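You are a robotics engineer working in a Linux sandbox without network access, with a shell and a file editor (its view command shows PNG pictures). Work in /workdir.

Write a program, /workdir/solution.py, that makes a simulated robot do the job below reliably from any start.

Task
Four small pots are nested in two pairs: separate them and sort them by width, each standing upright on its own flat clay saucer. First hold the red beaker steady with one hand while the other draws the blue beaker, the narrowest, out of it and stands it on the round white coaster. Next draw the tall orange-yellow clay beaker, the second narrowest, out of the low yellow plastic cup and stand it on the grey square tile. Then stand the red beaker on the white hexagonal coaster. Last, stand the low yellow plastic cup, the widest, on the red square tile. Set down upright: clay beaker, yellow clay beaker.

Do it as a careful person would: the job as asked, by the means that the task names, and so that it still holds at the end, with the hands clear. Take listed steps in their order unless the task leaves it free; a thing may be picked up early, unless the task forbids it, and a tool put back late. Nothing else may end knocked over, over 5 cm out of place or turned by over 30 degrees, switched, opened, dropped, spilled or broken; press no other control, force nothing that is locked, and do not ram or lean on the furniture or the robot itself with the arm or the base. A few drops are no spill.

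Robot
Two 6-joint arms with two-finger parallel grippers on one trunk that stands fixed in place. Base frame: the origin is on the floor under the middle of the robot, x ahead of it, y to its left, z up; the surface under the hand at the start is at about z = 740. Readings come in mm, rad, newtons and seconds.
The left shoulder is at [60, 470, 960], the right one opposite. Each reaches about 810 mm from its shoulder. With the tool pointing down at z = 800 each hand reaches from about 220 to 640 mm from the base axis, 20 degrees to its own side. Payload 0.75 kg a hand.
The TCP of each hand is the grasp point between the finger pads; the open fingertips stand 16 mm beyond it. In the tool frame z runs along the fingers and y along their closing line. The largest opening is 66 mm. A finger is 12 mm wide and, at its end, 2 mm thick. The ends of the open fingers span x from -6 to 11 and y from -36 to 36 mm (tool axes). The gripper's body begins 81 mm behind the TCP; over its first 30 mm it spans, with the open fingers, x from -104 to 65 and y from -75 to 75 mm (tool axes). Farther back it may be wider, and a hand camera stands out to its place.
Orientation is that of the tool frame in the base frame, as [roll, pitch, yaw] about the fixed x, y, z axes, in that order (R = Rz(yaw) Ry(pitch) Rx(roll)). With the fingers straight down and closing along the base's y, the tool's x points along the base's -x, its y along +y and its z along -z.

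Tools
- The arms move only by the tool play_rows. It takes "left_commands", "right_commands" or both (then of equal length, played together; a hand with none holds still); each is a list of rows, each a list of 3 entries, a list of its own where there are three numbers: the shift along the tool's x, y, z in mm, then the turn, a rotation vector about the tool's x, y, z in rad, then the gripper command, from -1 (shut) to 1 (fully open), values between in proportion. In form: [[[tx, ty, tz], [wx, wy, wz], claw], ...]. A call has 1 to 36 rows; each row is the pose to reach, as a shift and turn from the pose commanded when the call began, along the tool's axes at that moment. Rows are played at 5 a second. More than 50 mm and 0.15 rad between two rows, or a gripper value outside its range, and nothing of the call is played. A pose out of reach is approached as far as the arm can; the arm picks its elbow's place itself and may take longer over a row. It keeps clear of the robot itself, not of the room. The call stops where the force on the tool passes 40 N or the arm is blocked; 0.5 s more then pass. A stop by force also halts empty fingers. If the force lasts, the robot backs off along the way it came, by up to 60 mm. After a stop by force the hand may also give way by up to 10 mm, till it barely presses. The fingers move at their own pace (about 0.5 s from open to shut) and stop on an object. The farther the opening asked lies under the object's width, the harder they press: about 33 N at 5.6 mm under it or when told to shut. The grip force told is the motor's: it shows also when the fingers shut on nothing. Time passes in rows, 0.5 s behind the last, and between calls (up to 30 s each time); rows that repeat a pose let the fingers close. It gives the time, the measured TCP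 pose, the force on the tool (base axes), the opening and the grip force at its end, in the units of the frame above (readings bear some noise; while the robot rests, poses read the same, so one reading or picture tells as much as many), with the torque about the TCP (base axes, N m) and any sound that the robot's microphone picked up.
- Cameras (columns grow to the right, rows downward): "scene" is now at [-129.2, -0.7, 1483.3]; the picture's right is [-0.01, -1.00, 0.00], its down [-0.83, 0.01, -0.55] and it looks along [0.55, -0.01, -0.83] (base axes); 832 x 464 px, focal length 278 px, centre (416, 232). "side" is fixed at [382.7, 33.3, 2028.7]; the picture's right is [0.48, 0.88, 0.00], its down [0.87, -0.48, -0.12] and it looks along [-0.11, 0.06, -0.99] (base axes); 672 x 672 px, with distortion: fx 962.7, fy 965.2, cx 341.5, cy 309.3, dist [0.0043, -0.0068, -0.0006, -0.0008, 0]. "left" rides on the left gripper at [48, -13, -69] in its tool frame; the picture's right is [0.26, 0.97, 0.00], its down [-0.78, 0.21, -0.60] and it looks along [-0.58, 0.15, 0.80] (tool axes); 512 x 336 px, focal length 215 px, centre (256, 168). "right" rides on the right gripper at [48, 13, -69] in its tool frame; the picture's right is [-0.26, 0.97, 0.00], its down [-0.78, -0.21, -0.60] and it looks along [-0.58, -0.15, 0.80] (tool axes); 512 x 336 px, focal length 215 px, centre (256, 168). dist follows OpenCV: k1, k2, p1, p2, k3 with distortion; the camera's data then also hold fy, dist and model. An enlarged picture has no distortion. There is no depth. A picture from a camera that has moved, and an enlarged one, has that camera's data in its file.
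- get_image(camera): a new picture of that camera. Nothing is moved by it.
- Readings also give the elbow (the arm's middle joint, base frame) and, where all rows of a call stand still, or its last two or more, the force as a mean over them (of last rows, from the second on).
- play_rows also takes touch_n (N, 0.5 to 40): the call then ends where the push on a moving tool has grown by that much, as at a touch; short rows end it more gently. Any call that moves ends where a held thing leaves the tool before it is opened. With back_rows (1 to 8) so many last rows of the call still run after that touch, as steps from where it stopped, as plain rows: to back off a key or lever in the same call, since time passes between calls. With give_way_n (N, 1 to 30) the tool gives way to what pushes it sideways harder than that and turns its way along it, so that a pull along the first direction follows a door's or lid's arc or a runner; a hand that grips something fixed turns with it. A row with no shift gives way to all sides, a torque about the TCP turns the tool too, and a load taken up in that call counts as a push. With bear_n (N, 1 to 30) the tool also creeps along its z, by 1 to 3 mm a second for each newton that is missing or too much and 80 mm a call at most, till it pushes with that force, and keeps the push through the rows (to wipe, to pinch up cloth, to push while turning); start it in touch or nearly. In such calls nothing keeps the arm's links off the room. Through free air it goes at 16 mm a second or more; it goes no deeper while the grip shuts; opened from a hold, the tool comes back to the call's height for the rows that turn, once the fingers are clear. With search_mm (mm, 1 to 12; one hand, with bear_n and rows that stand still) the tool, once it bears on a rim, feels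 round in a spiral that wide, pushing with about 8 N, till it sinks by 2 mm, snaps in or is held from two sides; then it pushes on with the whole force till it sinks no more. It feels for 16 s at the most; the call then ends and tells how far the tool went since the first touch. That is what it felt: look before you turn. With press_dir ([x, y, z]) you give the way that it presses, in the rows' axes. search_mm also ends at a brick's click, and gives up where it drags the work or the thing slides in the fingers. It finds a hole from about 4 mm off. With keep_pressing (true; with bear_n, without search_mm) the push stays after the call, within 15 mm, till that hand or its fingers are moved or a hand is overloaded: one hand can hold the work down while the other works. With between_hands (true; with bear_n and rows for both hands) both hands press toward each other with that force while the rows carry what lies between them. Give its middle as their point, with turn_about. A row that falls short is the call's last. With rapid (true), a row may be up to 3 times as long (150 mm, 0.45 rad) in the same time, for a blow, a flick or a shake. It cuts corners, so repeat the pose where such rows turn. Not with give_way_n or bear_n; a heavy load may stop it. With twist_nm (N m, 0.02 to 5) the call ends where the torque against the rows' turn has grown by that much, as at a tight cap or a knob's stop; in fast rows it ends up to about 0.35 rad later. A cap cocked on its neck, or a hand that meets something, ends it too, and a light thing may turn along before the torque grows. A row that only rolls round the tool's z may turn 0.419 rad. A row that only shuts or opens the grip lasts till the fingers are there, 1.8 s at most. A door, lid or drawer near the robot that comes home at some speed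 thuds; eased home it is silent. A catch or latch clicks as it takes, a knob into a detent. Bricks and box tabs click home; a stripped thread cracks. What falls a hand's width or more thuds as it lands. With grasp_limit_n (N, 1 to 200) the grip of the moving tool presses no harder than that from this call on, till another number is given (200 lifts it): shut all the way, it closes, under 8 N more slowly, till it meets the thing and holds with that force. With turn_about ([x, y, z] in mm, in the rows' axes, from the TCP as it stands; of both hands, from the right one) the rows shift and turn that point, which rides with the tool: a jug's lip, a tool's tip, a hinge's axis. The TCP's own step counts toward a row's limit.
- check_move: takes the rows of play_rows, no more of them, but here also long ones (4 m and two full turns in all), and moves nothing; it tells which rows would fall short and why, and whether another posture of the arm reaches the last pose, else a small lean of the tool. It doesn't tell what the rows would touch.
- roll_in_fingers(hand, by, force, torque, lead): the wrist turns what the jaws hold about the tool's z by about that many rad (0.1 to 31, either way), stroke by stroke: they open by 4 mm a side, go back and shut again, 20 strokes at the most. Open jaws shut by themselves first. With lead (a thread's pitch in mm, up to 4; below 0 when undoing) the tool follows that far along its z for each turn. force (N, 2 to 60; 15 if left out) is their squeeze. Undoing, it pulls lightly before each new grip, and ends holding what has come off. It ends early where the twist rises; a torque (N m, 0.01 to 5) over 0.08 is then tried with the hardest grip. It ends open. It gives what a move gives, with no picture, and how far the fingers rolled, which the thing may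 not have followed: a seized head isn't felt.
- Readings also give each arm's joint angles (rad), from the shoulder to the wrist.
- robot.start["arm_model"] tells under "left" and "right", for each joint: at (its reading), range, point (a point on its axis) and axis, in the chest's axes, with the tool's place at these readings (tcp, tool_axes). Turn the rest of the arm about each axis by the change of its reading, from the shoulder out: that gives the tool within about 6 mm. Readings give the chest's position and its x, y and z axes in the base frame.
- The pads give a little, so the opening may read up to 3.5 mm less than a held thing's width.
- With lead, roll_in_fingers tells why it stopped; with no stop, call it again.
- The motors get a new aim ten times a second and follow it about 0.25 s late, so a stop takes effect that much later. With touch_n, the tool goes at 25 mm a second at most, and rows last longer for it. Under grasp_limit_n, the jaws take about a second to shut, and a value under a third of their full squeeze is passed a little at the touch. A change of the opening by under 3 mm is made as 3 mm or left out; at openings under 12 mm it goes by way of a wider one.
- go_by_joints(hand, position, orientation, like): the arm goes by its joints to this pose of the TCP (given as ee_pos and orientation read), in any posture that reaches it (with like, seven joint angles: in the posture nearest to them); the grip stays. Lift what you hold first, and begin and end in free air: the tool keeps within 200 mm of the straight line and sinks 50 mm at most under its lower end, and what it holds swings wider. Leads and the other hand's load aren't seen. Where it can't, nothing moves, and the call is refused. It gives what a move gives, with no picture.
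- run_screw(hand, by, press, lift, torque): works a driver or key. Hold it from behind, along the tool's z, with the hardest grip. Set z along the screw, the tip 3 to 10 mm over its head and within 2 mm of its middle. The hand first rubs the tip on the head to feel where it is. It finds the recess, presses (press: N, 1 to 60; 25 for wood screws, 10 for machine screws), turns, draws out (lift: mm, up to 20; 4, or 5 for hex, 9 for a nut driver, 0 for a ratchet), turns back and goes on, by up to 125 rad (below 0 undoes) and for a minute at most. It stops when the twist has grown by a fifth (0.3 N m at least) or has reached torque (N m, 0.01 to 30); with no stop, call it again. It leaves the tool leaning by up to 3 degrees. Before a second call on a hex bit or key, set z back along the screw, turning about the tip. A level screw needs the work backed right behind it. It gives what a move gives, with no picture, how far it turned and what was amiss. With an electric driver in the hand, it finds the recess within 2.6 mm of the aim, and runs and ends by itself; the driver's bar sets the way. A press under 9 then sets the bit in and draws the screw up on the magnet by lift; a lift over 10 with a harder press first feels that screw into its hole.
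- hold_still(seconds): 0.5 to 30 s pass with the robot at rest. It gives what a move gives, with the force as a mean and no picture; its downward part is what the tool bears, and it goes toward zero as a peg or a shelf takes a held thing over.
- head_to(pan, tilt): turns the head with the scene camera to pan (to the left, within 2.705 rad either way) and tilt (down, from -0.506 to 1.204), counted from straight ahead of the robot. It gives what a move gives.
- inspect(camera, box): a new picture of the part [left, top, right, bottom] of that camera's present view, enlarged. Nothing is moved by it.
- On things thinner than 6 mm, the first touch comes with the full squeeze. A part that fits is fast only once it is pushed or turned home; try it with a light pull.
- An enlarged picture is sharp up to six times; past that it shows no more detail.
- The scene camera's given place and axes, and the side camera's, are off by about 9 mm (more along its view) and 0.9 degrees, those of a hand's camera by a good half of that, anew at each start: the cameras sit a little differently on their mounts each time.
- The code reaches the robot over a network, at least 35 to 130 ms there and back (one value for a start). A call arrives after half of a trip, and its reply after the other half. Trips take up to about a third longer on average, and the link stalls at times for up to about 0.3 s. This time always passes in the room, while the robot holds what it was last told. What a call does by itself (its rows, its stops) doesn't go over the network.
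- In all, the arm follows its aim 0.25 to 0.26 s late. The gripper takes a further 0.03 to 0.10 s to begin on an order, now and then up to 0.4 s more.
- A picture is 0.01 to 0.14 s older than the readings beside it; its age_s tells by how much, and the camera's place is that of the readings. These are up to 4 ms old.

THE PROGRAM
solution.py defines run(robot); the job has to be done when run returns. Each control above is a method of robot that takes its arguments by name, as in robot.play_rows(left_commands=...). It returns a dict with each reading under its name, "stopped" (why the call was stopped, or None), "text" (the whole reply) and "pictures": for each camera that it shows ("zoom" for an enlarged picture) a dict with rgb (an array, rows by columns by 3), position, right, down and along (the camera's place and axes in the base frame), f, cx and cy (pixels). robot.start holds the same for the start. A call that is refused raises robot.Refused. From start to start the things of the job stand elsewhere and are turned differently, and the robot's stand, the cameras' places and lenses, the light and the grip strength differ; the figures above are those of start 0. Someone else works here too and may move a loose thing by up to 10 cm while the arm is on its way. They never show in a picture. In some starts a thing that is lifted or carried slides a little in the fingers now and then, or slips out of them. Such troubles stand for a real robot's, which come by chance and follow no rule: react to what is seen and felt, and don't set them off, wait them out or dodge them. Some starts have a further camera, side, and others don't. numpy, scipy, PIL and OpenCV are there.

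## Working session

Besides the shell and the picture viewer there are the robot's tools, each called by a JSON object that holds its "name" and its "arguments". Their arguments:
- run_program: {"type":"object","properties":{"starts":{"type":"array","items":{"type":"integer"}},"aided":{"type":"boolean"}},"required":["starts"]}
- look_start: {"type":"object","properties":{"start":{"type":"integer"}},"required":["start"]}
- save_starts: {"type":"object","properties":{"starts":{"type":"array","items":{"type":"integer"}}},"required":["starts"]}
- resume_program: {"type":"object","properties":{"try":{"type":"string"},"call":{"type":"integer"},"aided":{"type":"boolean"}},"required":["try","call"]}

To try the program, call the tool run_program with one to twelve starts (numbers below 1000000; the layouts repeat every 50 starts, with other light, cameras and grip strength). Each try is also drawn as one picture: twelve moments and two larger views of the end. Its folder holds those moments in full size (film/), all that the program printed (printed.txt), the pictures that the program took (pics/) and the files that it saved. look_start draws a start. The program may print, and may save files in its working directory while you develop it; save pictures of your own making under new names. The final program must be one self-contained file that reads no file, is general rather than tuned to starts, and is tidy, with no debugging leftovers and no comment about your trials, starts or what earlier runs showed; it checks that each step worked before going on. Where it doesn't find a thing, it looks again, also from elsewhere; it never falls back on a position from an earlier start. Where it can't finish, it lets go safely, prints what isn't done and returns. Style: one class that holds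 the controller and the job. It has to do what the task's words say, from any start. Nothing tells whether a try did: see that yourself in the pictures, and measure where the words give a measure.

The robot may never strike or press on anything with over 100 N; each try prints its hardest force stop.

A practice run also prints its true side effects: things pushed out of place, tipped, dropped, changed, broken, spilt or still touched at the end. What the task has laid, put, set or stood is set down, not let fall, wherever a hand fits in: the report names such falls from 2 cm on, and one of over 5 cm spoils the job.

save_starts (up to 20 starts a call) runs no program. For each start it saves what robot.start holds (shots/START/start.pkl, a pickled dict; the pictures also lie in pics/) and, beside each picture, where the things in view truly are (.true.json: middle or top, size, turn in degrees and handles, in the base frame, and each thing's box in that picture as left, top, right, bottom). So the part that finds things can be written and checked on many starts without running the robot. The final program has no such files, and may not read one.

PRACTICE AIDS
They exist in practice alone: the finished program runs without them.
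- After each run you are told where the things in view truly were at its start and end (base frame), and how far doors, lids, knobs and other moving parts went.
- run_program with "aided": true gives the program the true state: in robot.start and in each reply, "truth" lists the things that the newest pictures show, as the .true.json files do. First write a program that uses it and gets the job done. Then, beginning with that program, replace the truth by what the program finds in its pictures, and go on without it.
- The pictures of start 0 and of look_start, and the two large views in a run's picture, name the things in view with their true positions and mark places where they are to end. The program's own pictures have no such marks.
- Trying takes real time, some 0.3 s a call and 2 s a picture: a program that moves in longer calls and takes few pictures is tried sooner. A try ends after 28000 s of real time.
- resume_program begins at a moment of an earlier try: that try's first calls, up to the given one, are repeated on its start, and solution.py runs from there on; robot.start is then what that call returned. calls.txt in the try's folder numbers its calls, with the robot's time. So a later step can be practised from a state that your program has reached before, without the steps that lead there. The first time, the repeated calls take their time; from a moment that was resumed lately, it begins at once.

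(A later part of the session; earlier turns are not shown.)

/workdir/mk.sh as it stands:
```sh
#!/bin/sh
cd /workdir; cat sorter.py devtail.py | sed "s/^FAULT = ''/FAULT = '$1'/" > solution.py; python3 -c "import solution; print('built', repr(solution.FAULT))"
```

```bash
cd /workdir; sed -n 420,860p sorter.py
```

```text
        """What has to be added to the joint readings to get the true angles."""
        calibration = self.calibration if calibration is None else calibration
        return calibration[OFFSET[hand]] + calibration[SLACK[hand]]

    def forward(self, hand, q):
        """Tool pose and elbow position for joint angles."""
        arm, side = self.arms[hand], SIDE[hand]
        waist = about_z(side * q[0])
        elbow = arm.shoulder + waist @ about_y(q[1] + arm.lean) @ UP * arm.upper
        forearm = waist @ about_y(q[1] + q[2])
        tool = forearm @ about_z(side * q[3]) @ about_y(q[4]) @ about_z(side * q[5])
        return make_pose(elbow + forearm[:, 2] * arm.forearm + tool[:, 2] * arm.hand, tool), elbow

    def inverse(self, hand, pose):
        """Joint angles, elbow up and wrist bent down, for a tool pose or the nearest one within reach."""
        arm, side = self.arms[hand], SIDE[hand]
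        wrist = pose[:3, 3] - pose[:3, 2] * arm.hand - arm.shoulder
        cosine = (wrist @ wrist - arm.upper ** 2 - arm.forearm ** 2) / (2 * arm.upper * arm.forearm)
        bend = np.arccos(np.clip(cosine, -1, 1))
        upper = (np.arctan2(np.hypot(*wrist[:2]), wrist[2])
                 - np.arctan2(arm.forearm * np.sin(bend), arm.upper + arm.forearm * np.cos(bend)))
        heading = np.arctan2(wrist[1], wrist[0])
        rest = (about_z(heading) @ about_y(upper + bend)).T @ pose[:3, :3]
        return np.array([side * heading, upper - arm.lean, bend + arm.lean, side * np.arctan2(rest[1, 2], rest[0, 2]),
                         np.arccos(np.clip(rest[2, 2], -1, 1)), side * np.arctan2(rest[2, 1], -rest[2, 0])])

    def tool(self, hand, calibration=None):
        """Where the tool truly is."""
        return self.forward(hand, self.joints(hand) + self.bias(hand, calibration))[0]

    def play(self, hand, targets):
        """Run an arm through joint readings.

        The commands lead each joint by what its friction takes, and end without that lead, so that it doesn't creep on.
        """
        def load(q):
            return SHOULDER_LOAD * (0.77 * np.sin(q[1] + arm.lean) + 0.38 * np.sin(q[1] + q[2]))

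        arm, before = self.arms[hand], self.joints(hand)
        commands, last, lead = [], before, np.zeros(6)
        for q in targets + targets[-1:] * 2:
            friction = FRICTION + load(q)
            lead = np.clip(lead + np.clip(10 * (q - last), -0.025, 0.025), -friction, friction)
            commands.append(q - load(q) + lead)
            last = q
        origin = np.linalg.inv(self.forward(hand, before - load(before))[0])
        rows = [origin @ self.forward(hand, q)[0] for q in commands + [last - load(last)]]
        rows = [[row[:3, 3].tolist(), turn_between(np.eye(4), row).tolist(), 2 * arm.opening / OPEN - 1] for row in rows]
        self.readings = self.robot.play_rows(**{hand + "_commands": rows})
        self.loosen(hand, np.linalg.norm(self.joints(hand) - before))
        if self.readings["stopped"]:
            raise Trouble(f"the {hand} arm was stopped: {self.readings['stopped']}")

    def loosen(self, hand, travel):
        """The farther an arm has moved, the less is known of the slack in its joints."""
        kept = np.ones(len(self.calibration))
        kept[SLACK[hand]] = np.exp(-travel / 0.8)
        self.calibration *= kept
        self.covariance *= np.outer(kept, kept)
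        self.covariance[SLACK[hand], SLACK[hand]] += np.diag(PLAY ** 2 * (1 - kept[SLACK[hand]] ** 2))

    def between(self, hand, first, second, shares):
        """Poses on the straight line between two. Where the shortest turn would jerk a joint, all turn evenly instead."""
        start, end = self.inverse(hand, first), self.inverse(hand, second)
        poses = [blend(first, second, share) for share in shares]
        if np.abs(end - start).max() > 1.5:
            shortest = [self.inverse(hand, blend(first, second, share)) for share in np.linspace(0, 1, 9)]
            if np.abs(np.diff(shortest, axis=0)).max() > 0.7:
                for pose, share in zip(poses, shares):
                    pose[:3, :3] = self.forward(hand, start + share * (end - start))[0][:3, :3]
        return poses

    def route(self, hand, first, second, speed):
        """Poses a row apart from one pose to another, easing in and out."""
        coarse = self.between(hand, first, second, np.linspace(0, 1, 9))
        angle = 8 * max(np.linalg.norm(turn_between(*pair)) for pair in zip(coarse, coarse[1:]))
        seconds = max(np.linalg.norm(second[:3, 3] - first[:3, 3]) / speed, angle / 0.4)
        shares = np.linspace(0, 1, int(seconds * 5) + 2)[1:]
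        return self.between(hand, first, second, shares - 0.03 * np.sin(2 * np.pi * shares))

    def move(self, hand, *poses, speed=120.0):
        """Go straight from pose to pose."""
        path = [step for pair in zip([self.tool(hand), *poses], poses) for step in self.route(hand, *pair, speed)]
        targets = [self.inverse(hand, pose) - self.bias(hand) for pose in path]
        for part in np.array_split(targets, len(targets) // 33 + 1):
            self.play(hand, list(part))

    def settle(self, hand, pose):
        """Work off what friction has left of the way to a pose; the last bit with the wrist, which sticks least."""
        wrist = make_pose(-self.arms[hand].hand * UP)
        for _ in range(6):
            tool = self.tool(hand)
            error = (pose[:3, 3] - tool[:3, 3]) @ tool[:3, :3]
            if (np.abs(error) < [1.2, 0.7, 3.0]).all():
                return
            target = pose
            if (np.abs(error) < [6.0, 5.0, 3.0]).all():
                target = tool @ wrist @ make_pose(0, turn(np.cross(UP, error) / -wrist[2, 3])) @ np.linalg.inv(wrist)
            self.play(hand, [self.inverse(hand, target) - self.bias(hand)])

    def set_fingers(self, hand, opening):
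        self.arms[hand].opening = opening
        self.readings = self.robot.play_rows(**{hand + "_commands": [[[0, 0, 0], [0, 0, 0], 2 * opening / OPEN - 1]] * 5})

    def travel(self, hand, pose):
        """Go to a pose by way of a height at which nothing on the bench can be met."""
        self.move(hand, raised(self.tool(hand)), raised(pose), pose)

    def park(self, hand):
        """Put a hand aside, out of the scene camera's view of the bench."""
        pose = self.parking(hand)
        if np.linalg.norm(self.tool(hand)[:3, 3] - pose[:3, 3]) > 30:
            self.travel(hand, pose)

    # ------------------------------------------------------------ the cameras

    def zoom(self, point, focal):
        """An enlarged scene picture round a point."""
        size = np.array(self.scene.rgb.shape[1::-1])
        half = size / 2 * self.scene.f / focal
        centre = np.clip(project(self.scene, np.asarray(point, float)), half, size - half)
        box = np.r_[centre - half, centre + half].round().astype(int).tolist()
        view = make_view(self.robot.inspect(camera="scene", box=box)["pictures"]["zoom"])
        return seen_from(view, view.pose @ small_pose(self.calibration[SCENE]))

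    def read_scene(self, view):
        """Read the colours of a view of the scene camera, minding where the arms are in it."""
        arms = np.zeros(view.covered.shape, np.uint8)
        for hand, arm in self.arms.items():
            tool, elbow = self.forward(hand, self.joints(hand) + self.bias(hand))
            forearm = np.linspace(place(tool, -arm.hand * UP), elbow, 15)
            for ball in np.r_[body(tool, self.readings[hand + "_width"]), np.c_[forearm, np.full(15, 30)]]:
                size = (ball[3] + 5) * view.f / depth(view, ball[:3])
                cv2.circle(arms, project(view, ball[:3]).astype(int).tolist(), int(size), 1, -1)
        return read_colours(view, self.wood["scene"], arms)

    def bench_view(self):
        """A top view of the whole bench."""
        (near, right), (far, left) = AREA
        spots = product(near + (far - near) * np.array([0.26, 0.66]), right + (left - right) * np.array([0.27, 0.73]))
        view = top_view([self.zoom([x, y, BENCH], 1350) for x, y in spots])
        self.wood["scene"] = wood_tone(log_tones(view.rgb), self.wood["scene"])[:2]
        return self.read_scene(view)

    def camera(self, hand, calibration=None):
        calibration = self.calibration if calibration is None else calibration
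        return self.tool(hand, calibration) @ self.arms[hand].camera @ small_pose(calibration[MOUNT[hand]])

    def hand_view(self, hand):
        """A hand camera's picture, placed by the wood grain in it where enough of that shows."""
        view = make_view(self.robot.get_image(camera=hand)["pictures"][hand], self.camera(hand))
        for side in (-1, 1):
            corners = project(view, place(self.tool(hand), finger_outline(side, self.readings[hand + "_width"])))
            corners[[0, 3]] += 12 * (corners[[0, 3]] - corners[[1, 2]])
            view.covered |= cv2.fillPoly(np.zeros(view.covered.shape, np.uint8), [corners.astype(np.int32)], 1) > 0
        read_colours(view, self.wood[hand])
        view.matched = self.match_grain(hand, view)
        view.hand, view.doubt = hand, 1.0 if view.matched else 4.0
        return seen_from(view, self.camera(hand))

    def match_grain(self, hand, view):
        """Improve the calibration so that the bench in a hand picture lies on the map. Tells whether it did."""
        def map_points(pixels, calibration):
            correction = self.scene.pose @ small_pose(calibration[SCENE]) @ np.linalg.inv(self.scene.pose)
            return on_level(seen_from(self.map, correction @ self.map.pose), pixels, BENCH)

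        def residuals(calibration):
            gap = on_level(seen_from(view, self.camera(hand, calibration)), pixels, BENCH) - map_points(found, calibration)
            return (gap[:, :2] / noise).ravel()

        estimate, grid = self.calibration, pixel_grid(self.map.wood.shape)
        rough = np.trace(self.covariance[OFFSET[hand], OFFSET[hand]]) > np.radians(2) ** 2
        for half, reach, scale in [(20, 45, 4.0), (16, 10, 2.0), (14, 3, 1.0)][0 if rough else 1:]:
            placed, ground = seen_from(view, self.camera(hand, estimate)), map_points(grid, estimate)
            distance = np.linalg.norm(ground - placed.pose[:3, 3], axis=2)
            blur = depth(placed, ground) * distance / (view.f * (placed.pose[2, 3] - BENCH))
            source = project(placed, ground)
            mask = (sample(view.wood, source) > 0.9) & (depth(placed, ground) > 10) & (blur < 3.5)
            patches, found = match_patches(grain(sample(view.light, source), mask), mask, self.map.grain, half, reach)
            if len(patches) < 12:
                return False
            if reach > 3:
                agree = cv2.estimateAffine2D(patches, found, ransacReprojThreshold=scale + 1, maxIters=3000)[1][:, 0] > 0
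                patches, found = patches[agree], found[agree]
            columns, rows = patches.astype(int).T
            pixels, noise = source[rows, columns], np.outer(distance[rows, columns] / 200 + 0.3, [0.5, 1.0])
            estimate, covariance = robust_fit(residuals, estimate, self.calibration, self.covariance, scale)
        close = (np.abs(residuals(estimate)).reshape(-1, 2) < 1.2).all(1)
        if close.sum() < 12 or close.mean() < 0.6:
            return False
        self.calibration, self.covariance = estimate, covariance
        return True

    def match_fingers(self, hand, views):
        """Find how a hand camera sits on its mount from the outline of the open fingers. Tells whether it did."""
        def mounted(calibration):
            return seen_from(views[0], self.arms[hand].camera @ small_pose(calibration[MOUNT[hand]]))

        def residuals(calibration):
            return ((project(mounted(calibration), points) - edges) * normals).sum(1)[strong] / 1.5

        points, along = [], []
        for side in (-1, 1):
            corners = finger_outline(side, OPEN)
            for first, second, count in zip(corners, corners[1:], (14, 6, 16)):
                points += [first + share * (second - first) for share in np.linspace(0.2, 0.8, count)]
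                along += [side * (second - first) / 100] * count
        points, along = np.array(points), np.array(along)
        light = np.mean([view.rgb.mean(2) for view in views], 0)
        dark = -light / np.percentile(light, 80)
        estimate, view = self.calibration.copy(), mounted(self.calibration)
        normals = (project(view, points + along) - project(view, points))[:, ::-1] * [-1, 1]
        normals /= np.linalg.norm(normals, axis=1)[:, None]
        shifts = np.array(list(product(np.arange(-15, 15.1, 1.5), repeat=3)))
        tried = project(view, points - shifts[:, None] @ view.pose[:3, :3].T)
        contrast = np.minimum(sample(dark, tried - 4 * normals) - sample(dark, tried + 4 * normals), 0.3)
        estimate[MOUNT[hand]][:3] += shifts[contrast.sum(1).argmax()]
        for reach in (3.0, 2.0, 1.0):
            pixels = project(mounted(estimate), points)
            offsets, falls = find_edges(dark, pixels, normals, np.full(len(points), 2.0), reach)
            edges, strong = pixels + 2 * offsets[:, None] * normals, falls > 0.12
            estimate, covariance = robust_fit(residuals, estimate, self.calibration, self.covariance, reach)
        if (np.abs(residuals(estimate)) < 0.7).sum() < 0.7 * len(points):
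            return False
        self.calibration, self.covariance = estimate, covariance
        return True

    def calibrate(self):
        """Map the bench, then let each hand look at it from several postures."""
        self.calibration, self.covariance = np.zeros(len(SPREAD)), np.diag(SPREAD ** 2)
        self.readings = self.robot.head_to(pan=0.08, tilt=0.95)
        self.scene = make_view(self.robot.get_image(camera="scene")["pictures"]["scene"])
        self.map = self.bench_view()
        self.map.grain = grain(self.map.light, self.map.wood)
        postures = [(340, 200, 0.0, 0.0), (380, 150, 1.4, 0.3), (340, 80, 0.9, 0.6), (400, 130, -0.4, -0.1),
                    (330, 140, 0.5, 0.0), (420, 220, 1.2, 0.2), (300, 100, 0.2, 0.3)]
        for hand, side in SIDE.items():
            views = []
            for x, aside, heading, tilt in postures:
                self.travel(hand, pointing(np.array([x, 40 - side * aside, TRAVEL_HEIGHT]), side * heading, tilt))
                views.append(self.hand_view(hand))
                if len(views) == 1:
                    self.wood[hand] = wood_tone(log_tones(views[0].rgb), WOOD)[:2]
                if sum(view.matched for view in views) >= 4 and self.match_fingers(hand, views):
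                    break
            else:
                raise Trouble(f"the {hand} hand could not be calibrated")
            self.park(hand)
        self.calibrated = True

    # ------------------------------------------------------------ finding things

    def visible(self, name, view, points, normals):
        """Which points of a thing's outline a view shows."""
        pixels, scale = project(view, points), view.f / depth(view, points)
        probes = pixels[:, None] + (normals * scale[:, None])[:, None] * np.array([[-2.5], [0], [2.5]])
        clear = (sample(view.hidden, probes, 1) < 0.5).all(1)
        for other in POTS:
            if view.paint[other] is not view.paint[name]:
                clear &= sample(view.paint[other], probes)[:, 0] < 0.5
        behind = on_level(view, probes[:, 2], BENCH + SAUCER_HEIGHT)
        for other in SAUCERS.keys() & self.poses.keys() - {name}:
            if view.paint[other] is view.paint[name]:
                clear &= ((np.linalg.norm(behind - self.poses[other][:3, 3], axis=1) > radius(other) + 5)
                          | (sample(view.paint[other], probes)[:, 2] < 0.5))
        toward = view.pose[:3, 3] - points
        toward /= np.linalg.norm(toward, axis=1)[:, None]
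        rays = points[:, None] + toward[:, None] * np.arange(0, 150, 1.5)[:, None]
        rays = np.where(((rays - view.pose[:3, 3]) * toward[:, None]).sum(2)[..., None] < 0, rays, view.pose[:3, 3])
        for other in POTS.keys() & self.poses.keys() - {name}:
            clear &= distance_to_pot(other, self.poses[other], rays).min(1) > 1.5
        return clear

    def fit(self, name, pose, views, spread, reach=10.0):
        """Fit a thing's outline in some views, from a pose that is uncertain by `spread` (shifts, then turns).

        Gives the pose, how many outlines' worth of it the views show, which share of that lies on edges,
        and the nudge that makes a hand's view agree with the others.
        """
        def moved(step):
            return make_pose(pivot + step[:3], turn(step[3:6])) @ shifted(pose, -pivot)

        def nudged(view, step):
            return seen_from(view, shifted(view.pose, view.doubt * step[6:]))

        def residuals(step):
            return np.concatenate([((project(nudged(view, step), place(moved(step), local)) - edges) * weights).sum(1)
                                   for view, local, edges, weights in matches]) / noise

        step, count, noise, shape, pivot = np.zeros(9), 96, 3.0, surface(name), middle(name, pose)
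        prior = np.diag(np.r_[np.maximum(spread, 1e-5), 1, 1, 1] ** 2)
        for reach in (reach, reach * 0.6, 3.0, 2.0, 2.0):
            matches, shown = [], 0
            for view in views:
                placed = nudged(view, step)
                points, normals = outline(placed, place(moved(step), shape), count)
                clear = self.visible(name, placed, points, normals)
                if not clear.any():
                    continue
                points, normals = points[clear], normals[clear]
                pixels, scale = project(placed, points), view.f / depth(placed, points)
                offsets, falls = find_edges(view.signal[name], pixels, normals, scale, reach)
                inside = sample(view.paint[name], pixels + ((offsets - 2.5) * scale)[:, None] * normals)[0] > 0.3
                good = (falls > 0.25) & (inside | (name in SAUCERS))
                matches.append((view, place(np.linalg.inv(moved(step)), points[good]),
                                (pixels + (offsets * scale)[:, None] * normals)[good], (normals / scale[:, None])[good]))
                shown += clear.sum()
            if sum(len(match[1]) for match in matches) < 6:
                return Record(pose=pose, shown=shown / count, support=0.0, nudge=np.zeros(3))
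            step = robust_fit(residuals, step, np.zeros(9), prior, reach / 2 / noise)[0]
        return Record(pose=moved(step), shown=shown / count, nudge=step[6:],
                      support=(np.abs(residuals(step)) * noise < 1.5).sum() / shown)

    def fit_resting(self, name, pose, views, reach=10.0):
        """Fit a thing at rest. Unless it leans, it can only have slid or turned on the bench."""
        if pose[2, 2] > STRAIGHT:
            spread = [12, 12, 0, 0, 0, 0.2 * (name in SAUCERS)]
        elif abs(pose[2, 2]) < 0.01:
            spread = [12, 12, 3, 0, 0, 0.2]
        else:
            spread = [12, 12, 4, 0.15, 0.15, 0.15]
        return self.fit(name, pose, views, spread, reach)

    def adopt(self, name, result, views):
        """Take over what a fit has found."""
        self.poses[name] = result.pose
        for view in views:
            if view.hand:
                tool = self.tool(view.hand)
                self.calibration[SLACK[view.hand]] += (self.inverse(view.hand, shifted(tool, view.doubt * result.nudge))
                                                       - self.inverse(view.hand, tool))
                view.pose = self.camera(view.hand)

    def best_spots(self, name, pose, view, box, count):
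        """Slide a thing's outline over a box (left, top, right, bottom) of a top view; the best poses and scores."""
        points, normals = outline(view, place(pose, surface(name)), 48)
        anchor, margin = project(view, pose[:3, 3]), 150
        signal = np.pad(np.where(view.hidden, np.nan, view.signal[name]), margin, constant_values=np.nan)
        left, top = np.maximum(box[:2], 0).astype(int) + margin
        right, bottom = np.minimum(box[2:], view.hidden.shape[::-1]).astype(int) + margin
        scores = 0
        for offset, normal in zip(project(view, points) - anchor, normals):
            inner, outer = (signal[top + j:bottom + j:2, left + i:right + i:2] for i, j in
                            np.clip(offset + [-2.5 * normal, 2.5 * normal], -margin, margin).round().astype(int))
            scores = scores + np.nan_to_num(np.clip(inner - outer, -0.3, 0.6))
        scores, spots = np.array(scores, np.float32), []
        for _ in range(count * (scores.size > 0)):
            row, column = np.unravel_index(scores.argmax(), scores.shape)
            pixel = np.array([left + 2 * column, top + 2 * row], float) - margin
            spots.append((scores[row, column], make_pose(on_level(view, pixel, pose[2, 3]), pose[:3, :3])))
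            scores[max(row - 10, 0):row + 10, max(column - 10, 0):column + 10] = -np.inf
        return spots

    def attitudes(self, name, pixel, view, leans):
        """Poses of a pot at rest with its middle at a pixel and its axis leaning any way by one of some angles."""
        poses = [make_pose(0, leaning(direction, lean)) for lean in leans
                 for direction in np.linspace(0, 2 * np.pi, 1 + int(15 * np.sin(lean) ** 0.7), endpoint=False)]
        point = on_level(view, pixel, BENCH + 30)
        return [self.grounded(name, shifted(pose, point - middle(name, pose)), view) for pose in poses]

    def guesses(self, name, view, leans):
        """Likely poses of a thing in a top view."""
        spots = []
        if name in SAUCERS:
            for angle in np.arange(0, 2 * np.pi / SAUCERS[name].corners, 0.14):
                pose = make_pose([*AREA.mean(0), BENCH], about_z(angle))
                spots += self.best_spots(name, pose, view, np.r_[0, 0, view.hidden.shape[::-1]], 3)
        else:
            _, _, stats, blobs = cv2.connectedComponentsWithStats(morph(view.paint[name], cv2.MORPH_OPEN, 3).astype(np.uint8))
            for blob in blobs[1:][stats[1:, cv2.CC_STAT_AREA] > 120]:
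                for pose in self.attitudes(name, blob, view, leans):
                    anchor = project(view, pose[:3, 3])
                    spots += self.best_spots(name, pose, view, np.r_[anchor - 70, anchor + 70], 2)
        return [pose for _, pose in sorted(spots, key=lambda spot: -spot[0])[:8]]

    def grounded(self, name, pose, view):
        """A pot's pose, slid along the line of sight till the pot rests on what is under it."""
        level = BENCH
        if pose[2, 2] > STRAIGHT:
            level += SAUCER_HEIGHT * any(apart(pose, self.poses[saucer]) < 30 for saucer in SAUCERS if saucer in self.poses)
        outer = POTS[name].outer
        if pose[2, 2] > 0.9 and outer in self.poses and self.upright(outer) and apart(pose, self.poses[outer]) < 9:
            level = self.poses[outer][2, 3] + POTS[outer].floor
        level += pose[2, 3] - place(pose, surface(name))[:, 2].min()
        return make_pose(on_level(view, project(view, pose[:3, 3]), level), pose[:3, :3])

    def filled(self, name, pose, view):
        """The share of the visible inside of a thing's outline that has its colour."""
        points = outline(view, place(pose, surface(name)), 32)[0]
        points = np.vstack([points.mean(0) + share * (points - points.mean(0)) for share in (0.3, 0.55, 0.8)])
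        clear = self.visible(name, view, points, np.zeros((len(points), 2)))
        return sample(view.paint[name], project(view, points))[0][clear].mean() if clear.sum() > 5 else 1.0

    def candidates(self, name, view):
        """Places where a top view may show a thing, with scores. Pots that lean or lie count only if none stands."""
        found = []
        for leans, weight in LEANS:
            for pose in self.guesses(name, view, leans):
                result = self.fit_resting(name, pose, [view], 5.0)
                score = weight * result.support * min(result.shown / 0.6, 1) * self.filled(name, result.pose, view) ** 0.5
                if result.support > 0.6 and result.shown > 0.3 and score > 0.4:
                    found.append(Record(name=name, pose=result.pose, score=score))
            if name in SAUCERS or any(candidate.score > 0.85 for candidate in found):
                break
        return found

    def search(self, view):
        """Look for all that is missing in a top view, the pots first. No two saucers can lie at one place."""
        for names in (POTS, SAUCERS):
            found = [candidate for name in names if name not in self.poses for candidate in self.candidates(name, view)]
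            for best in sorted(found, key=lambda candidate: -candidate.score):
                taken = any(apart(best.pose, self.poses[other]) < 45 for other in SAUCERS if other in self.poses)
                if best.name not in self.poses and not (taken and best.name in SAUCERS):
                    self.poses[best.name] = best.pose

    def track(self, name, views):
        """Correct the pose of a thing at rest. Tells whether it is still about where it was."""
        result = self.fit_resting(name, self.poses[name], views)
        if result.shown > 0.12 and result.support < 0.55:
            return False
        if result.shown > 0.3:
            self.adopt(name, result, views)
        return True

    def resting(self):
        """The names of the things that have been found and are not being carried, outer pots first."""
        carried = [arm.load for arm in self.arms.values()]
        return [name for name in (*reversed(POTS), *SAUCERS) if name in self.poses and name not in carried]

    def update(self, view):
        """Check everything against a top view, and search it for what has moved or is missing."""
        for name in self.resting():
            loaded = name in SAUCERS and any(apart(self.poses[name], self.poses[pot]) < 15 for pot in POTS if pot in self.poses)
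            if not self.track(name, [view]) and not loaded:
                del self.poses[name]
        self.search(view)
        for name in self.resting() * 2:
            if name in POTS:
                self.poses[name] = self.grounded(name, self.poses[name], view)
            self.track(name, [view])
```

```bash
cd /workdir; sed -n 860,1300p sorter.py
```

```text
    def missing(self):
        return [name for name in THINGS if name not in self.poses]

    def survey(self):
        """Find everything on the bench, from above and, for what doesn't show there, with the hand cameras."""
        self.bench = self.bench_view()
        self.update(self.bench)
        for hand, side in SIDE.items():
            for x, aside, heading in ((260, 300, 0.0), (330, 200, 1.2), (260, 40, 0.0), (330, 120, 2.0), (340, 200, -0.8)):
                if self.missing():
                    self.travel(hand, pointing(np.array([x, 40 - side * aside, TRAVEL_HEIGHT + 40]), side * heading, 0.0))
                    self.search(read_colours(top_view([self.hand_view(hand)]), self.wood[hand]))
            self.park(hand)
        if self.missing():
            raise Trouble("could not find the " + " and the ".join(THINGS[name].label for name in self.missing()))

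    def look(self, hand, name):
        """Views of a thing from a hand's camera and from the scene camera."""
        near = self.hand_view(hand)
        arm = self.arms[hand]
        if arm.load:
            self.poses[arm.load] = self.tool(hand) @ arm.grip
        return [near, self.read_scene(self.zoom(middle(name, self.poses[name]), 1650))]

    def hollowness(self, name, pose, views):
        """How clearly some views show a mouth, rather than a flat bottom, at the end of a pot that is taken for its top.

        On the camera's side of a mouth one looks deep into the pot, where it is dark.
        """
        def shade(shares):
            points = [end + share * radius(name) * turn(angle * axis) @ nearer
                      for share in shares for angle in np.linspace(-0.8, 0.8, 9)]
            return np.median(sample(view.light, project(view, np.array(points)), np.nan))

        evidence, axis = 0.0, pose[:3, 2]
        for view, sign in product(views, (1, -1)):
            end = middle(name, pose) + sign * axis * height(name) / 2
            toward = unit(view.pose[:3, 3] - end)
            nearer, facing = unit(toward - axis * (axis @ toward)), sign * axis @ toward
            if facing > 0.35:
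                contrast = np.nan_to_num(shade((-0.6, -0.7, -0.8)) - shade((0.3, 0.45, 0.6)) - 0.08)
                evidence += sign * facing * np.clip(contrast, -0.3, 0.3)
        return evidence

    def locate(self, name, views):
        """Find afresh how a pot stands or lies about where it was, from a hand's view and the scene camera's."""
        best, top_score = None, 0.6
        pixel = project(views[1], middle(name, self.poses[name]))
        for leans, weight in LEANS:
            for pose in self.attitudes(name, pixel, views[1], leans) if top_score < weight else []:
                result = self.fit_resting(name, pose, views)
                if result.shown > 0.3 and weight * result.support > top_score:
                    best, top_score = result, weight * result.support
        if best is None:
            self.lose(name)
        self.adopt(name, best, views)
        hollowness = self.hollowness(name, best.pose, views) if best.pose[2, 2] < 0.5 else 1.0
        if abs(hollowness) < 0.03:
            raise Trouble(f"neither end of the {POTS[name].label} shows clearly")
        if hollowness < 0:
            self.poses[name] = best.pose @ make_pose(height(name) * UP, turn([np.pi, 0, 0]))
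            self.track(name, views)

    def examine(self, name):
        """Take a close look at a pot, along its axis if it lies, so that one of its ends shows."""
        pose, looks = self.poses[name], []
        for hand, heading in product(SIDE, HEADINGS):
            ahead = about_z(heading)[:, 0]
            tool = pointing(middle(name, pose) * [1, 1, 0] - 110 * ahead + (BENCH + 115) * UP, heading, 0.0)
            cost = (max(self.strain(hand, tool), self.strain(hand, raised(tool))) + risk(self.gaps(body(tool), []))
                    + self.hiding(tool, pose[:3, 3]) + 10 * np.cross(ahead, pose[:3, 2])[2] ** 2)
            looks.append(Record(hand=hand, tool=tool, cost=cost))
        best = min(looks, key=lambda look: look.cost)
        if best.cost == np.inf:
            raise Trouble(f"the {POTS[name].label} is out of reach")
        self.travel(best.hand, best.tool)
        self.locate(name, self.look(best.hand, name))
        self.park(best.hand)

    def upright(self, name):
        return self.poses[name][2, 2] > 0.96

    def nested(self, name):
        outer = POTS[name].outer
        return outer in self.poses and distance_to_pot(outer, self.poses[outer], self.poses[name][:3, 3]) < -2

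    def unsorted(self):
        return [name for name in POTS if not self.is_sorted(name)]

    def is_sorted(self, name):
        saucer = POTS[name].saucer
        return (name in self.placed and {name, saucer} <= self.poses.keys() and self.upright(name) and not self.nested(name)
                and apart(self.poses[name], self.poses[saucer]) < 7)

    # ------------------------------------------------------------ planning

    def strain(self, hand, tool):
        """How awkward a pose is for an arm; infinite where it is out of reach."""
        arm = self.arms[hand]
        q = self.inverse(hand, tool) - self.bias(hand)
        stretch = np.linalg.norm(tool[:3, 3] - tool[:3, 2] * arm.hand - arm.shoulder) / (arm.upper + arm.forearm)
        margin = np.minimum(q - arm.limits[:, 0], arm.limits[:, 1] - q).min()
        if stretch > 0.975 or margin < 0.035 or q[4] < 0.22:
            return np.inf
        excess = np.maximum([(stretch - 0.89) / 0.06, (0.15 - margin) / 0.1, (0.55 - q[4]) / 0.25], 0)
        return excess @ excess + 0.3 * q[3] ** 2 + 0.1 * q[5] ** 2

    def gaps(self, balls, spared):
        """The least gaps between some balls and each pot, the robot's stand, the back of the bench and its top."""
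        points, sizes = balls[:, :3], balls[:, 3]
        back = max(self.poses[name][0, 3] for name in self.resting()) + 50
        gaps = [distance_to_pot(name, self.poses[name], points) - sizes
                for name in self.resting() if name in POTS and name not in spared]
        gaps += [np.maximum(points[:, 0] - STAND_FRONT, points[:, 2] - STAND_TOP) - sizes,
                 np.maximum(back - points[:, 0], points[:, 2] - CLUTTER_TOP) - sizes,
                 2.5 * (points[:, 2] - sizes - BENCH - SAUCER_HEIGHT)]
        return np.min(gaps, 1)

    def contents(self, name):
        """The pots that stand in a pot."""
        return [pot for pot in POTS if POTS[pot].outer == name and pot in self.poses and self.nested(pot)]

    def hiding(self, tool, point):
        """How much a gripper is in the way of the scene camera's view of a point."""
        balls, toward = body(tool)[FINGER_BALLS:], self.scene.pose[:3, 3] - point
        aside = np.linalg.norm(np.cross(balls[:, :3] - point, toward), axis=1) / np.linalg.norm(toward)
        return np.clip(1 - (aside - balls[:, 3]).min() / 50, 0, 1.5)

    def parking(self, hand):
        return pointing(np.array([330, -430 * SIDE[hand], BENCH + 250]), 0.3 * SIDE[hand], 0.0)

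    def stance(self, hand, pose, grip, spared, lift=LIFT):
        """One way for a hand to be at a pot that has a given pose, with its cost; None where that can't be done."""
        tool = pose @ np.linalg.inv(grip)
        if self.strain(hand, tool) == np.inf:
            return None
        standoff = tool @ make_pose(-STANDOFF * UP)
        above = raised(standoff)
        route = [tool, standoff, shifted(tool, lift * UP), blend(standoff, above, 0.5), above]
        way_in = self.between(hand, self.parking(hand), above, (0.4, 0.6, 0.8))
        balls = np.concatenate([body(step) for step in route])
        cost = (max(self.strain(hand, step) for step in route + way_in) + risk(self.gaps(balls, spared))
                + self.hiding(tool, pose[:3, 3]))
        return Record(hand=hand, pose=pose, grip=grip, tool=tool, balls=balls, cost=cost) if cost < np.inf else None

    def stances(self, hand, name, pose, tilt, spared, lift=LIFT):
        """The ways for a hand to be at a pot, with the fingers leaning by `tilt` from the pot's axis."""
        pads = POTS[name].grips[int(self.nested(name))] * UP
        stances = [self.stance(hand, pose, np.linalg.inv(pointing(pads, heading, tilt)), spared, lift) for heading in HEADINGS]
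        return [stance for stance in stances if stance]

    def occupied(self, name, goal, spared):
        """Whether another pot is in the way of one that is to have a given pose."""
        return any(distance_to_pot(pot, self.poses[pot], middle(name, goal)) < radius(name) + 4
                   for pot in self.resting() if pot in POTS and pot not in spared)

    def plan(self, name, goal):
        """The best way to bring a pot to a goal pose: stances for taking it, for leaving it and for the other hand.

        The other hand holds the red beaker while the blue one is drawn out of it. With no way, the cost is infinite.
        """
        def costs(stances, hold):
            return np.array([stance.cost + (clash(stance.balls, holder) if hold else 0) for stance in stances])

        best, outer, carried = Record(cost=np.inf), POTS[name].outer, [name] + self.contents(name)
        group = carried + [outer] if self.nested(name) else carried
        if self.occupied(name, goal, carried):
            return best
        for hand, other in (SIDE, reversed(SIDE)):
            holds = [None]
            if name == "blue" and self.nested(name):
                holds = [hold for tilt in TILTS[-4:] for hold in self.stances(other, outer, self.poses[outer], tilt, group, 0)]
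            for tilt in TILTS if self.upright(name) else LYING_TILTS:
                takes = self.stances(hand, name, self.poses[name], tilt, group)
                leaves = self.stances(hand, name, goal, tilt, carried) if takes else []
                swing = np.array([[np.linalg.norm(turn_between(take.tool, leave.tool)) for leave in leaves] for take in takes])
                for hold in holds if leaves else []:
                    holder = hold and body(hold.tool, 2 * radius(outer))
                    total = (costs(takes, hold)[:, None] + costs(leaves, hold) + 0.7 * swing ** 2
                             + (hold.cost if hold else 0) + 4 * (abs(tilt) - EASY_TILT) ** 2)
                    i, j = np.unravel_index(total.argmin(), total.shape)
                    if total[i, j] < best.cost:
                        best = Record(cost=total[i, j], name=name, take=takes[i], leave=leaves[j], hold=hold)
        return best

    def goal(self, name):
        return make_pose(self.poses[POTS[name].saucer][:3, 3] + SAUCER_HEIGHT * UP)

    def free_spots(self, near):
        """Places on the bare bench with room for a pot and the fingers, the closest to a point first."""
        bare = morph(self.bench.wood, cv2.MORPH_CLOSE, 15)
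        bare = cv2.distanceTransform(bare.astype(np.uint8), cv2.DIST_L2, 3) > 36
        spots = on_level(self.bench, pixel_grid(bare.shape)[::10, ::10][bare[::10, ::10]], BENCH)
        things = np.array([self.poses[name][:3, 3] for name in self.resting()])
        room = np.linalg.norm(spots[:, None, :2] - things[:, :2], axis=2).min(1)
        spots, chosen = spots[(room > 85) & (spots[:, 0] < things[:, 0].max())], []
        for spot in spots[np.argsort(np.linalg.norm(spots - near, axis=1))]:
            if all(np.linalg.norm(spot - other) > 50 for other in chosen):
                chosen.append(spot)
        return chosen[:6]

    def detour(self, name, limit):
        """A plan that brings a pot, or one that is in its way, to a free place so that it can be sorted afterwards.

        Both steps have to cost less than a limit. A pot that lies may also be laid down again, across the bench.
        """
        before, spots = dict(self.poses), self.free_spots(MIDDLE)
        for mover in sorted(POTS, key=lambda pot: apart(before[pot], before[name])):
            goals = [make_pose(spot) for spot in spots if mover == name or self.upright(mover)]
            if mover == name and not self.upright(name):
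                goals += [make_pose(spot + [0, -side * height(name) / 2, radius(name)], leaning(side * np.pi / 2, np.pi / 2))
                          for spot in spots for side in (-1, 1)]
            for goal in goals:
                plan = self.plan(mover, goal)
                if plan.cost < limit:
                    self.poses.update({pot: shifted(goal, UP * POTS[mover].floor) for pot in self.contents(mover)})
                    self.poses[mover] = goal
                    afterwards = self.plan(name, self.goal(name))
                    self.poses.update(before)
                    if afterwards.cost < limit:
                        return plan
        return None

    def best_stance(self, hand, goals):
        """The best stance for leaving the load at the first of some goal poses that allows one."""
        arm, other = self.arms[hand], self.other_gripper(hand)
        for goal in goals:
            if not self.occupied(arm.load, goal, []):
                stances = [self.stance(hand, goal @ make_pose(0, about_z(heading)), arm.grip, []) for heading in HEADINGS]
                costs = [stance.cost + clash(stance.balls, other) if stance else np.inf for stance in stances]
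                if min(costs) < np.inf:
                    return stances[np.argmin(costs)]
        raise Trouble(f"there is no room to put the {POTS[arm.load].label} down")

    def other_gripper(self, hand):
        other = next(other for other in SIDE if other != hand)
        return body(self.tool(other), self.readings[other + "_width"])

    # ------------------------------------------------------------ the job

    def watch(self, view):
        """Make sure that no pot that a view shows well has been moved."""
        for name in POTS.keys() & self.resting():
            result = self.fit_resting(name, self.poses[name], [view], 5.0)
            if result.shown > 0.5 and result.support < 0.25:
                self.lose(name)

    def lose(self, name):
        del self.poses[name]
        raise Trouble(f"the {THINGS[name].label} is no longer where it was")

    def confirm(self, hand, name):
        """Look at a pot again and correct its pose."""
        views = self.look(hand, name)
        for pot in [POTS[name].outer, name] if self.nested(name) else [name]:
            if not self.track(pot, views):
                self.lose(pot)
        self.watch(views[1])

    def grasp(self, name, stance):
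        """Bring the open fingers round a pot, looking again at every stage, and shut them."""
        def target(stage):
            return spun(self.poses[name], stance.pose) @ stage

        hand, tool = stance.hand, np.linalg.inv(stance.grip)
        standoff = tool @ make_pose(-STANDOFF * UP)
        entry = shifted(tool, -24 * unit(tool[:3, 2] * [1, 1, 0]))
        self.travel(hand, raised(target(standoff)))
        self.confirm(hand, name)
        for stage in (standoff, entry, tool):
            self.move(hand, target(stage), speed=60)
            self.settle(hand, target(stage))
            self.confirm(hand, name)
            self.settle(hand, target(stage))
        self.set_fingers(hand, 0)
        self.check_grip(hand, name)

    def holds(self, hand, name):
        return abs(self.readings[hand + "_width"] - 2 * radius(name) + 1.5) < 6

    def check_grip(self, hand, name):
        if not self.holds(hand, name):
            raise Trouble(f"the {POTS[name].label} is not in the fingers")

    def measure_load(self, hand, views):
        """Find how a pot sits in the fingers, where it may have slid down or swung round."""
        arm, tool = self.arms[hand], self.tool(hand)
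        self.check_grip(hand, arm.load)
        results, pads = [], place(tool, PAD)
        for drop, swing in product((0, 12, 22), (0, -0.25, 0.25, -0.5, 0.5)):
            pose = make_pose(pads - drop * UP, turn(swing * tool[:3, 1])) @ shifted(tool @ arm.grip, -pads)
            results.append(self.fit(arm.load, pose, views, [5, 5, 5, 0.08, 0.08, 0.08]))
            if results[0].support > 0.75:
                break
        best = max(results, key=lambda result: result.support * min(result.shown, 0.5) + 0.05 * (result is results[0]))
        if best.support > 0.55:
            self.adopt(arm.load, best, views)
            arm.grip = np.linalg.inv(self.tool(hand)) @ best.pose

    def lift(self, hand, name):
        """Raise a grasped pot, out of the one round it if there is one."""
        arm, outer = self.arms[hand], POTS[name].outer if self.nested(name) else None
        rise = height(outer) - POTS[outer].floor + 14 if outer else CARRY_HEIGHT
        inner = self.contents(name)
        self.placed.discard(name)
        arm.load, arm.grip, arm.rescues = name, np.linalg.inv(self.tool(hand)) @ self.poses[name], 0
        self.measure_load(hand, self.look(hand, name))
        for pot in inner:
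            del self.poses[pot]
        self.move(hand, shifted(self.tool(hand), rise * UP), speed=40)
        views = self.look(hand, name)
        self.measure_load(hand, views)
        self.watch(views[1])

    def placing(self, hand, goal, gap, like):
        """The tool pose, closest to a given one, at which the load is a gap above a goal pose."""
        grip = self.arms[hand].grip
        return shifted(spun(goal, like @ grip), gap * UP) @ np.linalg.inv(grip)

    def carry(self, hand, tool):
        """Bring the load to a tool pose, no higher than is needed to clear the other pots and the other hand."""
        def clear(step):
            balls = np.r_[body(step), np.c_[place(step @ arm.grip, shell), np.zeros(len(shell))]]
            return min(self.gaps(balls, []).min(), ball_gaps(balls, other).min()) > 11

        def lowest(step):
            poses = [shifted(step, UP * (level - step[2, 3])) for level in np.arange(low, TRAVEL_HEIGHT + 20, 4)]
            return next(filter(clear, poses), poses[-1])[2, 3]

        arm, other, start = self.arms[hand], self.other_gripper(hand), self.tool(hand)
        shell = np.vstack([surface(arm.load)[::4] * [1, 1, share] for share in (0.5, 1)])
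        steps, low = [start] + self.route(hand, start, tool, 80), min(start[2, 3], tool[2, 3])
        needs = np.array([max(lowest(step), step[2, 3] * (step is start)) for step in steps])
        index = np.arange(len(steps))
        levels = (needs - 10 * np.maximum(np.abs(index[:, None] - index) - 1, 0)).max(1)
        self.move(hand, *[shifted(step, UP * (level - step[2, 3])) for step, level in zip(steps, levels)], tool)

    def set_down(self, stance):
        """Carry the load to a stance and lower it in stages, keeping it over the middle of its saucer if it goes there."""
        hand, name, goal = stance.hand, self.arms[stance.hand].load, stance.pose
        saucer = POTS[name].saucer
        on_saucer = saucer in self.poses and apart(goal, self.poses[saucer]) < 10
        self.carry(hand, self.placing(hand, goal, CARRY_HEIGHT, stance.tool))
        for gap in (8, 4, -3):
            views = self.look(hand, name)
            self.measure_load(hand, views)
            if on_saucer and not self.track(saucer, views):
                self.move(hand, self.placing(hand, goal, CARRY_HEIGHT, self.tool(hand)), speed=40)
                self.lose(saucer)
            goal = self.goal(name) if on_saucer else goal
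            tool = self.placing(hand, goal, gap, self.tool(hand))
            self.move(hand, tool, speed=30)
            if gap > 0:
                self.settle(hand, tool)
        self.check_grip(hand, name)
        self.poses[name] = goal
        self.placed.add(name)
        self.let_go(hand)

    def let_go(self, hand):
        """Open the fingers and raise them clear of the pot."""
        if self.arms[hand].opening < OPEN:
            self.set_fingers(hand, OPEN)
        self.arms[hand].load = None
        if self.tool(hand)[2, 3] < BENCH + 90:
            self.move(hand, shifted(self.tool(hand), 45 * UP), speed=60)

    def advance(self, name):
        """Bring a pot to its saucer or, where that can't be done safely yet, make it possible."""
        plan = self.plan(name, self.goal(name))
        if plan.cost > RISKY:
            plan = self.detour(name, 0.75 * plan.cost) or plan
        if plan.cost == np.inf:
            raise Trouble(f"the {POTS[name].label} or its saucer is out of reach")
        if plan.hold:
            self.grasp(POTS[plan.name].outer, plan.hold)
            self.move(plan.hold.hand, shifted(self.tool(plan.hold.hand), -4 * UP))
        self.grasp(plan.name, plan.take)
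        self.lift(plan.take.hand, plan.name)
        self.set_down(plan.leave)

    def rescue(self, hand):
        """Set a load down after a trouble: on its saucer if it is its turn and that shows, else on a free place."""
        name = self.arms[hand].load
        self.arms[hand].rescues += 1
        self.bench = self.bench_view()
        self.search(self.bench)
        goals = [make_pose(spot) for spot in self.free_spots(self.tool(hand)[:3, 3])]
        if name == self.unsorted()[0] and POTS[name].saucer in self.poses:
            goals.insert(0, self.goal(name))
        self.set_down(self.best_stance(hand, goals))

    def clear_hands(self, giving_up=False):
        """Get both hands empty and out of the way. As a last resort, a load is lowered where it is."""
        for hand in sorted(SIDE, key=lambda hand: -self.tool(hand)[2, 3]):
            arm, tool = self.arms[hand], self.tool(hand)
            if arm.load and not self.holds(hand, arm.load):
                self.poses.pop(arm.load, None)
            elif arm.load and arm.rescues < 2 and not giving_up:
                self.rescue(hand)
            elif arm.load:
                with suppress(Trouble):
                    bottom = place(tool @ arm.grip, surface(arm.load))[:, 2].min()
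                    self.move(hand, shifted(tool, UP * (BENCH + 3 - bottom)), speed=30)
            self.let_go(hand)
            self.park(hand)

    def work(self):
        """Sort the pots in their order, starting afresh from a look at the whole bench after each step and each trouble."""
        troubles = 0
        for _ in range(ROUNDS):
            try:
                self.clear_hands()
                if not self.calibrated:
                    self.calibrate()
                self.survey()
                if not self.unsorted():
                    return
                name = self.unsorted()[0]
                if troubles > 1 or self.poses[name][2, 2] < STRAIGHT:
                    self.examine(name)
                self.advance(name)
                troubles = 0
            except (Trouble, self.robot.Refused) as trouble:
                print(trouble)
                troubles += 1
                if troubles == PATIENCE:
                    break
        with suppress(Trouble, self.robot.Refused):
            self.clear_hands(giving_up=True)
        for name in self.unsorted():
            print(f"Not done: the {POTS[name].label} is not on the {SAUCERS[POTS[name].saucer].label}.")


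def run(robot):
    PotSorter(robot).work()
```

```bash
cd /workdir; cat devtail.py; cat summ.py; cat ed.py
```

```text
# ======================= dev tail =======================
import pickle, traceback
NM = {'red': 'red clay beaker', 'blue': 'blue clay beaker', 'orange': 'yellow clay beaker', 'yellow': 'yellow slip cup',
      'round': 'round clay coaster', 'hexagon': 'hexagonal clay coaster', 'grey': 'damp clay tile', 'tile': 'red clay ornament'}
np.set_printoptions(suppress=True, linewidth=200)


class Spy:
    def __init__(s, robot):
        s.robot, s.start, s.Refused, s.calls, s.truth, s.clock = robot, robot.start, robot.Refused, [], {}, 0
        s.note(robot.start)

    def note(s, r):
        for t in r.get('truth') or []:
            s.truth[t['name']] = t
        s.clock = r.get('clock', s.clock)

    def __getattr__(s, name):
        def call(**kw):
            try:
                r = getattr(s.robot, name)(**kw)
            except s.Refused as e:
                s.calls.append((name, kw, str(e)))
                raise
            s.calls.append((name, kw, r))
            s.note(r)
            return r
        return call


def instrument(P, spy, out):
    def log(*a):
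        out.write(f'[{len(spy.calls)} {spy.clock:.0f}s] ' + ' '.join(str(x) for x in a) + '\n')
        out.flush()

    def err(n, pose):
        t = spy.truth.get(NM[n])
        if t is None:
            return ''
        mid = place(pose, [0, 0, height(n) / 2 if n in POTS else 3.5])
        return f"err {(mid - t['centre']).round(1)} tilt {np.degrees(np.arccos(min(pose[2, 2], 1))):.1f}/{t.get('tilt', 0)}"

    def wrap(name, before=None, after=None):
        if not hasattr(P, name):
            return
        f = getattr(P, name)

        def g(*a, **k):
            if before:
                before(*a, **k)
            r = f(*a, **k)
            if after:
                after(r, *a, **k)
            return r
        setattr(P, name, g)

    def d(st):
        z = st.tool[:3, 2]
        return f"{st.hand} h{np.degrees(np.arctan2(z[1], z[0])):.0f} t{np.degrees(np.arccos(-z[2])):.0f} c{st.cost:.1f}"

    last = {}
    wrap('fit', after=lambda r, n, *a, **k: (last.update(r=r), last.setdefault('all', []).append(r)))
    wrap('move', after=lambda r, h, *p, **k: log('  move', h, p[-1][:3, 3].round(), 'off', (P.tool(h)[:3, 3] - p[-1][:3, 3]).round(1),
         np.degrees(np.linalg.norm(turn_between(P.tool(h), p[-1]))).round(1), 'F', P.readings[h + '_ft_force']))
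    wrap('settle', before=lambda *a: last.update(n=len(spy.calls)), after=lambda r, h, p, *a, **k: len(spy.calls) > last['n'] and log('  settle', h, len(spy.calls) - last['n'], 'off(tool)', ((P.tool(h)[:3, 3] - p[:3, 3]) @ p[:3, :3]).round(1)))
    wrap('hand_view', before=lambda h: last.update(t=P.tool(h)),
         after=lambda r, h: log('  view', h, r.matched, (P.tool(h)[:3, 3] - last['t'][:3, 3]).round(1)))
    wrap('match_fingers', after=lambda r, h, v: log('fingers', h, r, P.calibration[MOUNT[h]][:3].round(1)))
    wrap('track', after=lambda r, n, v, *a: len(v) > 1 and log('  track', n, r, f"shown {last['r'].shown:.2f} sup {last['r'].support:.2f}", err(n, last['r'].pose)))
    wrap('update', after=lambda r, *a: log('update', *[f'\n      {n} {p[:3, 3].round()} {err(n, p)}' for n, p in P.poses.items()]))
    wrap('measure_load', before=lambda *a: last.update(all=[]), after=lambda r, h, *a: last.update(r=max(last['all'], key=lambda r: r.support)) or log(len(last['all']) * ' ' if len(last['all']) == 1 else 'MULTI', '  load', P.arms[h].load, f"shown {last['r'].shown:.2f} sup {last['r'].support:.2f}",
         err(P.arms[h].load, last['r'].pose), 'in hand', P.arms[h].grip[:3, 3].round(1), 'foot z', P.poses[P.arms[h].load][2, 3].round(1)))
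    wrap('set_fingers', after=lambda r, h, o, **k: log('  fingers', h, o, P.readings[h + '_width'], P.readings[h + '_gripper_force']))
    wrap('plan', after=lambda p, n, *a: log('PLAN', n, p.cost < np.inf and f"{p.cost:.1f} {d(p.take)} > {d(p.leave)} " + (d(p.hold) if p.hold else '')))
    wrap('hollowness', after=lambda r, n, p, v: log('  hollow', n, round(r, 3), p[:3, 2].round(2)))
    wrap('adopt', before=lambda n, r, v: last.update(r=r), after=lambda _, n, r, v: len(v) > 1 and np.abs(r.nudge * v[0].doubt).max() > 1 and log('  nudge', (r.nudge * v[0].doubt).round(1)))
    wrap('fit_resting', after=lambda r, n, *a, **k: last.update(r=r))
    import builtins
    globals()['print'] = lambda *a: (log('PRINT', *a), builtins.print(str(a[0])[-110:]))
    for name in ('grasp', 'lift', 'set_down', 'examine', 'detour', 'rescue', 'survey', 'calibrate'):
        wrap(name, before=lambda *a, name=name, **k: log(name.upper(), *[x for x in a if isinstance(x, str)]))
    return log


FAULT = ''


def inject(P, log):
    """dev only: rehearse the recovery by letting a pot go in mid-carry"""
    rng = np.random.default_rng(int(abs(sum(P.readings['left_ee_pos']) * 10)) + len(FAULT))
    carry, todo = P.carry, {n for n in POTS if n in FAULT}

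    if 'any' in FAULT:
        todo = set(rng.choice(list(POTS), 2, replace=False, p=[.35, .35, .2, .1]))

    def faulty(hand, tool):
        arm = P.arms[hand]
        if arm.load not in todo:
            return carry(hand, tool)
        todo.remove(arm.load)
        start = P.tool(hand)
        p = blend(start, shifted(tool, UP * (start[2, 3] - tool[2, 3])), rng.uniform(0.15, 0.7))
        if 'tip' in FAULT:
            p = shifted(p, UP * 15) @ make_pose(0, about_y(rng.choice([-0.6, 0.0, 0.3])) @ turn([rng.choice([-0.6, 0.6]), 0, 0]))
        P.move(hand, shifted(start, UP * 15), p)
        P.set_fingers(hand, OPEN)
        P.set_fingers(hand, 0)
        log('FAULT drop', arm.load)
        raise Trouble('dropped on purpose')
    P.carry = faulty


def run(robot):
    spy = Spy(robot)
    P = PotSorter(spy)
    log = instrument(P, spy, open('log.txt', 'w'))
    if FAULT:
        inject(P, log)
    try:
        P.work()
    except Exception:
        log(traceback.format_exc())
        print(traceback.format_exc()[-300:])
    pickle.dump((robot.start, spy.calls), open('log.pkl', 'wb'))
import sys,glob,re,pickle,numpy as np
exec(open('devtail.py').read().split('np.set_print')[0].split('traceback\n')[1])
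G={'blue':'round','orange':'grey','red':'hexagon','yellow':'tile'}
for d in sorted(glob.glob(f'runs/{sys.argv[1]}_*'),key=lambda d:int(d.split('start')[1])):
    L=open(d+'/log.txt').read().split('\n'); st,calls=pickle.load(open(d+'/log.pkl','rb'))
    T={}; ev=[]
    for k,(n,kw,r) in enumerate([('',{},st)]+calls):
        if isinstance(r,str): ev.append(f'{k}:REFUSED {r[:60]}'); continue
        if r.get('stopped'): ev.append(f"{k}:STOP {r['stopped'][:70]}")
        for t in r.get('truth') or []:
            for a,b in NM.items():
                if b==t['name']:
                    if a in T and (a not in G or min(last[h+'_width'] for h in ('left','right'))>64) and np.linalg.norm(np.subtract(t['centre'],T[a]['centre']))>6: ev.append(f"{k}:{a} moved {np.subtract(t['centre'],T[a]['centre']).round()}")
                    if a in G and t.get('tilt',0)>8 and abs(T.get(a,{}).get('tilt',0)-t['tilt'])>5: ev.append(f"{k}:{a} tilt {t['tilt']}")
                    T[a]=t
        if 'left_width' in r: last=r
    res=[f"{np.linalg.norm(np.subtract(T[a]['centre'],T[b]['centre'])[:2]):.0f}"+(f"(t{T[a]['tilt']})" if T[a].get('tilt',0)>3 else '') for a,b in G.items()] if T else ''
    sup=[float(m.group(1)) for l in L for m in [re.search(r'shown (?:0\.[2-9]|[1-9]\.)\d+ sup ([\d.]+)',l)] if m and 'False' not in l]
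    print(d[5:],len(calls),'off',*res,'nomatch',sum('view' in l and 'False' in l for l in L),'sup',np.sort(sup)[:2],'settle6',sum(bool(re.search(r'settle \w+ 6',l)) for l in L))
    for l in L:
        if 'PRINT' in l: ev.append(l[:120])
    for x in ev: print('     ',x)
class Ed:
    def __init__(s,f='sorter.py'): s.f=f; s.src=open(f).read()
    def rep(s,a,b):
        assert s.src.count(a)==1,(s.src.count(a),a)
        s.src=s.src.replace(a,b)
    def between(s,a,b,new):
        assert s.src.count(a)==1,(s.src.count(a),a)
        i=s.src.index(a); j=s.src.index(b,i+1) if b else len(s.src)
        s.src=s.src[:i]+new+s.src[j:]
    def save(s): open(s.f,'w').write(s.src)
```

```bash
cd /workdir; ./mk.sh
```

```text
built ''
```

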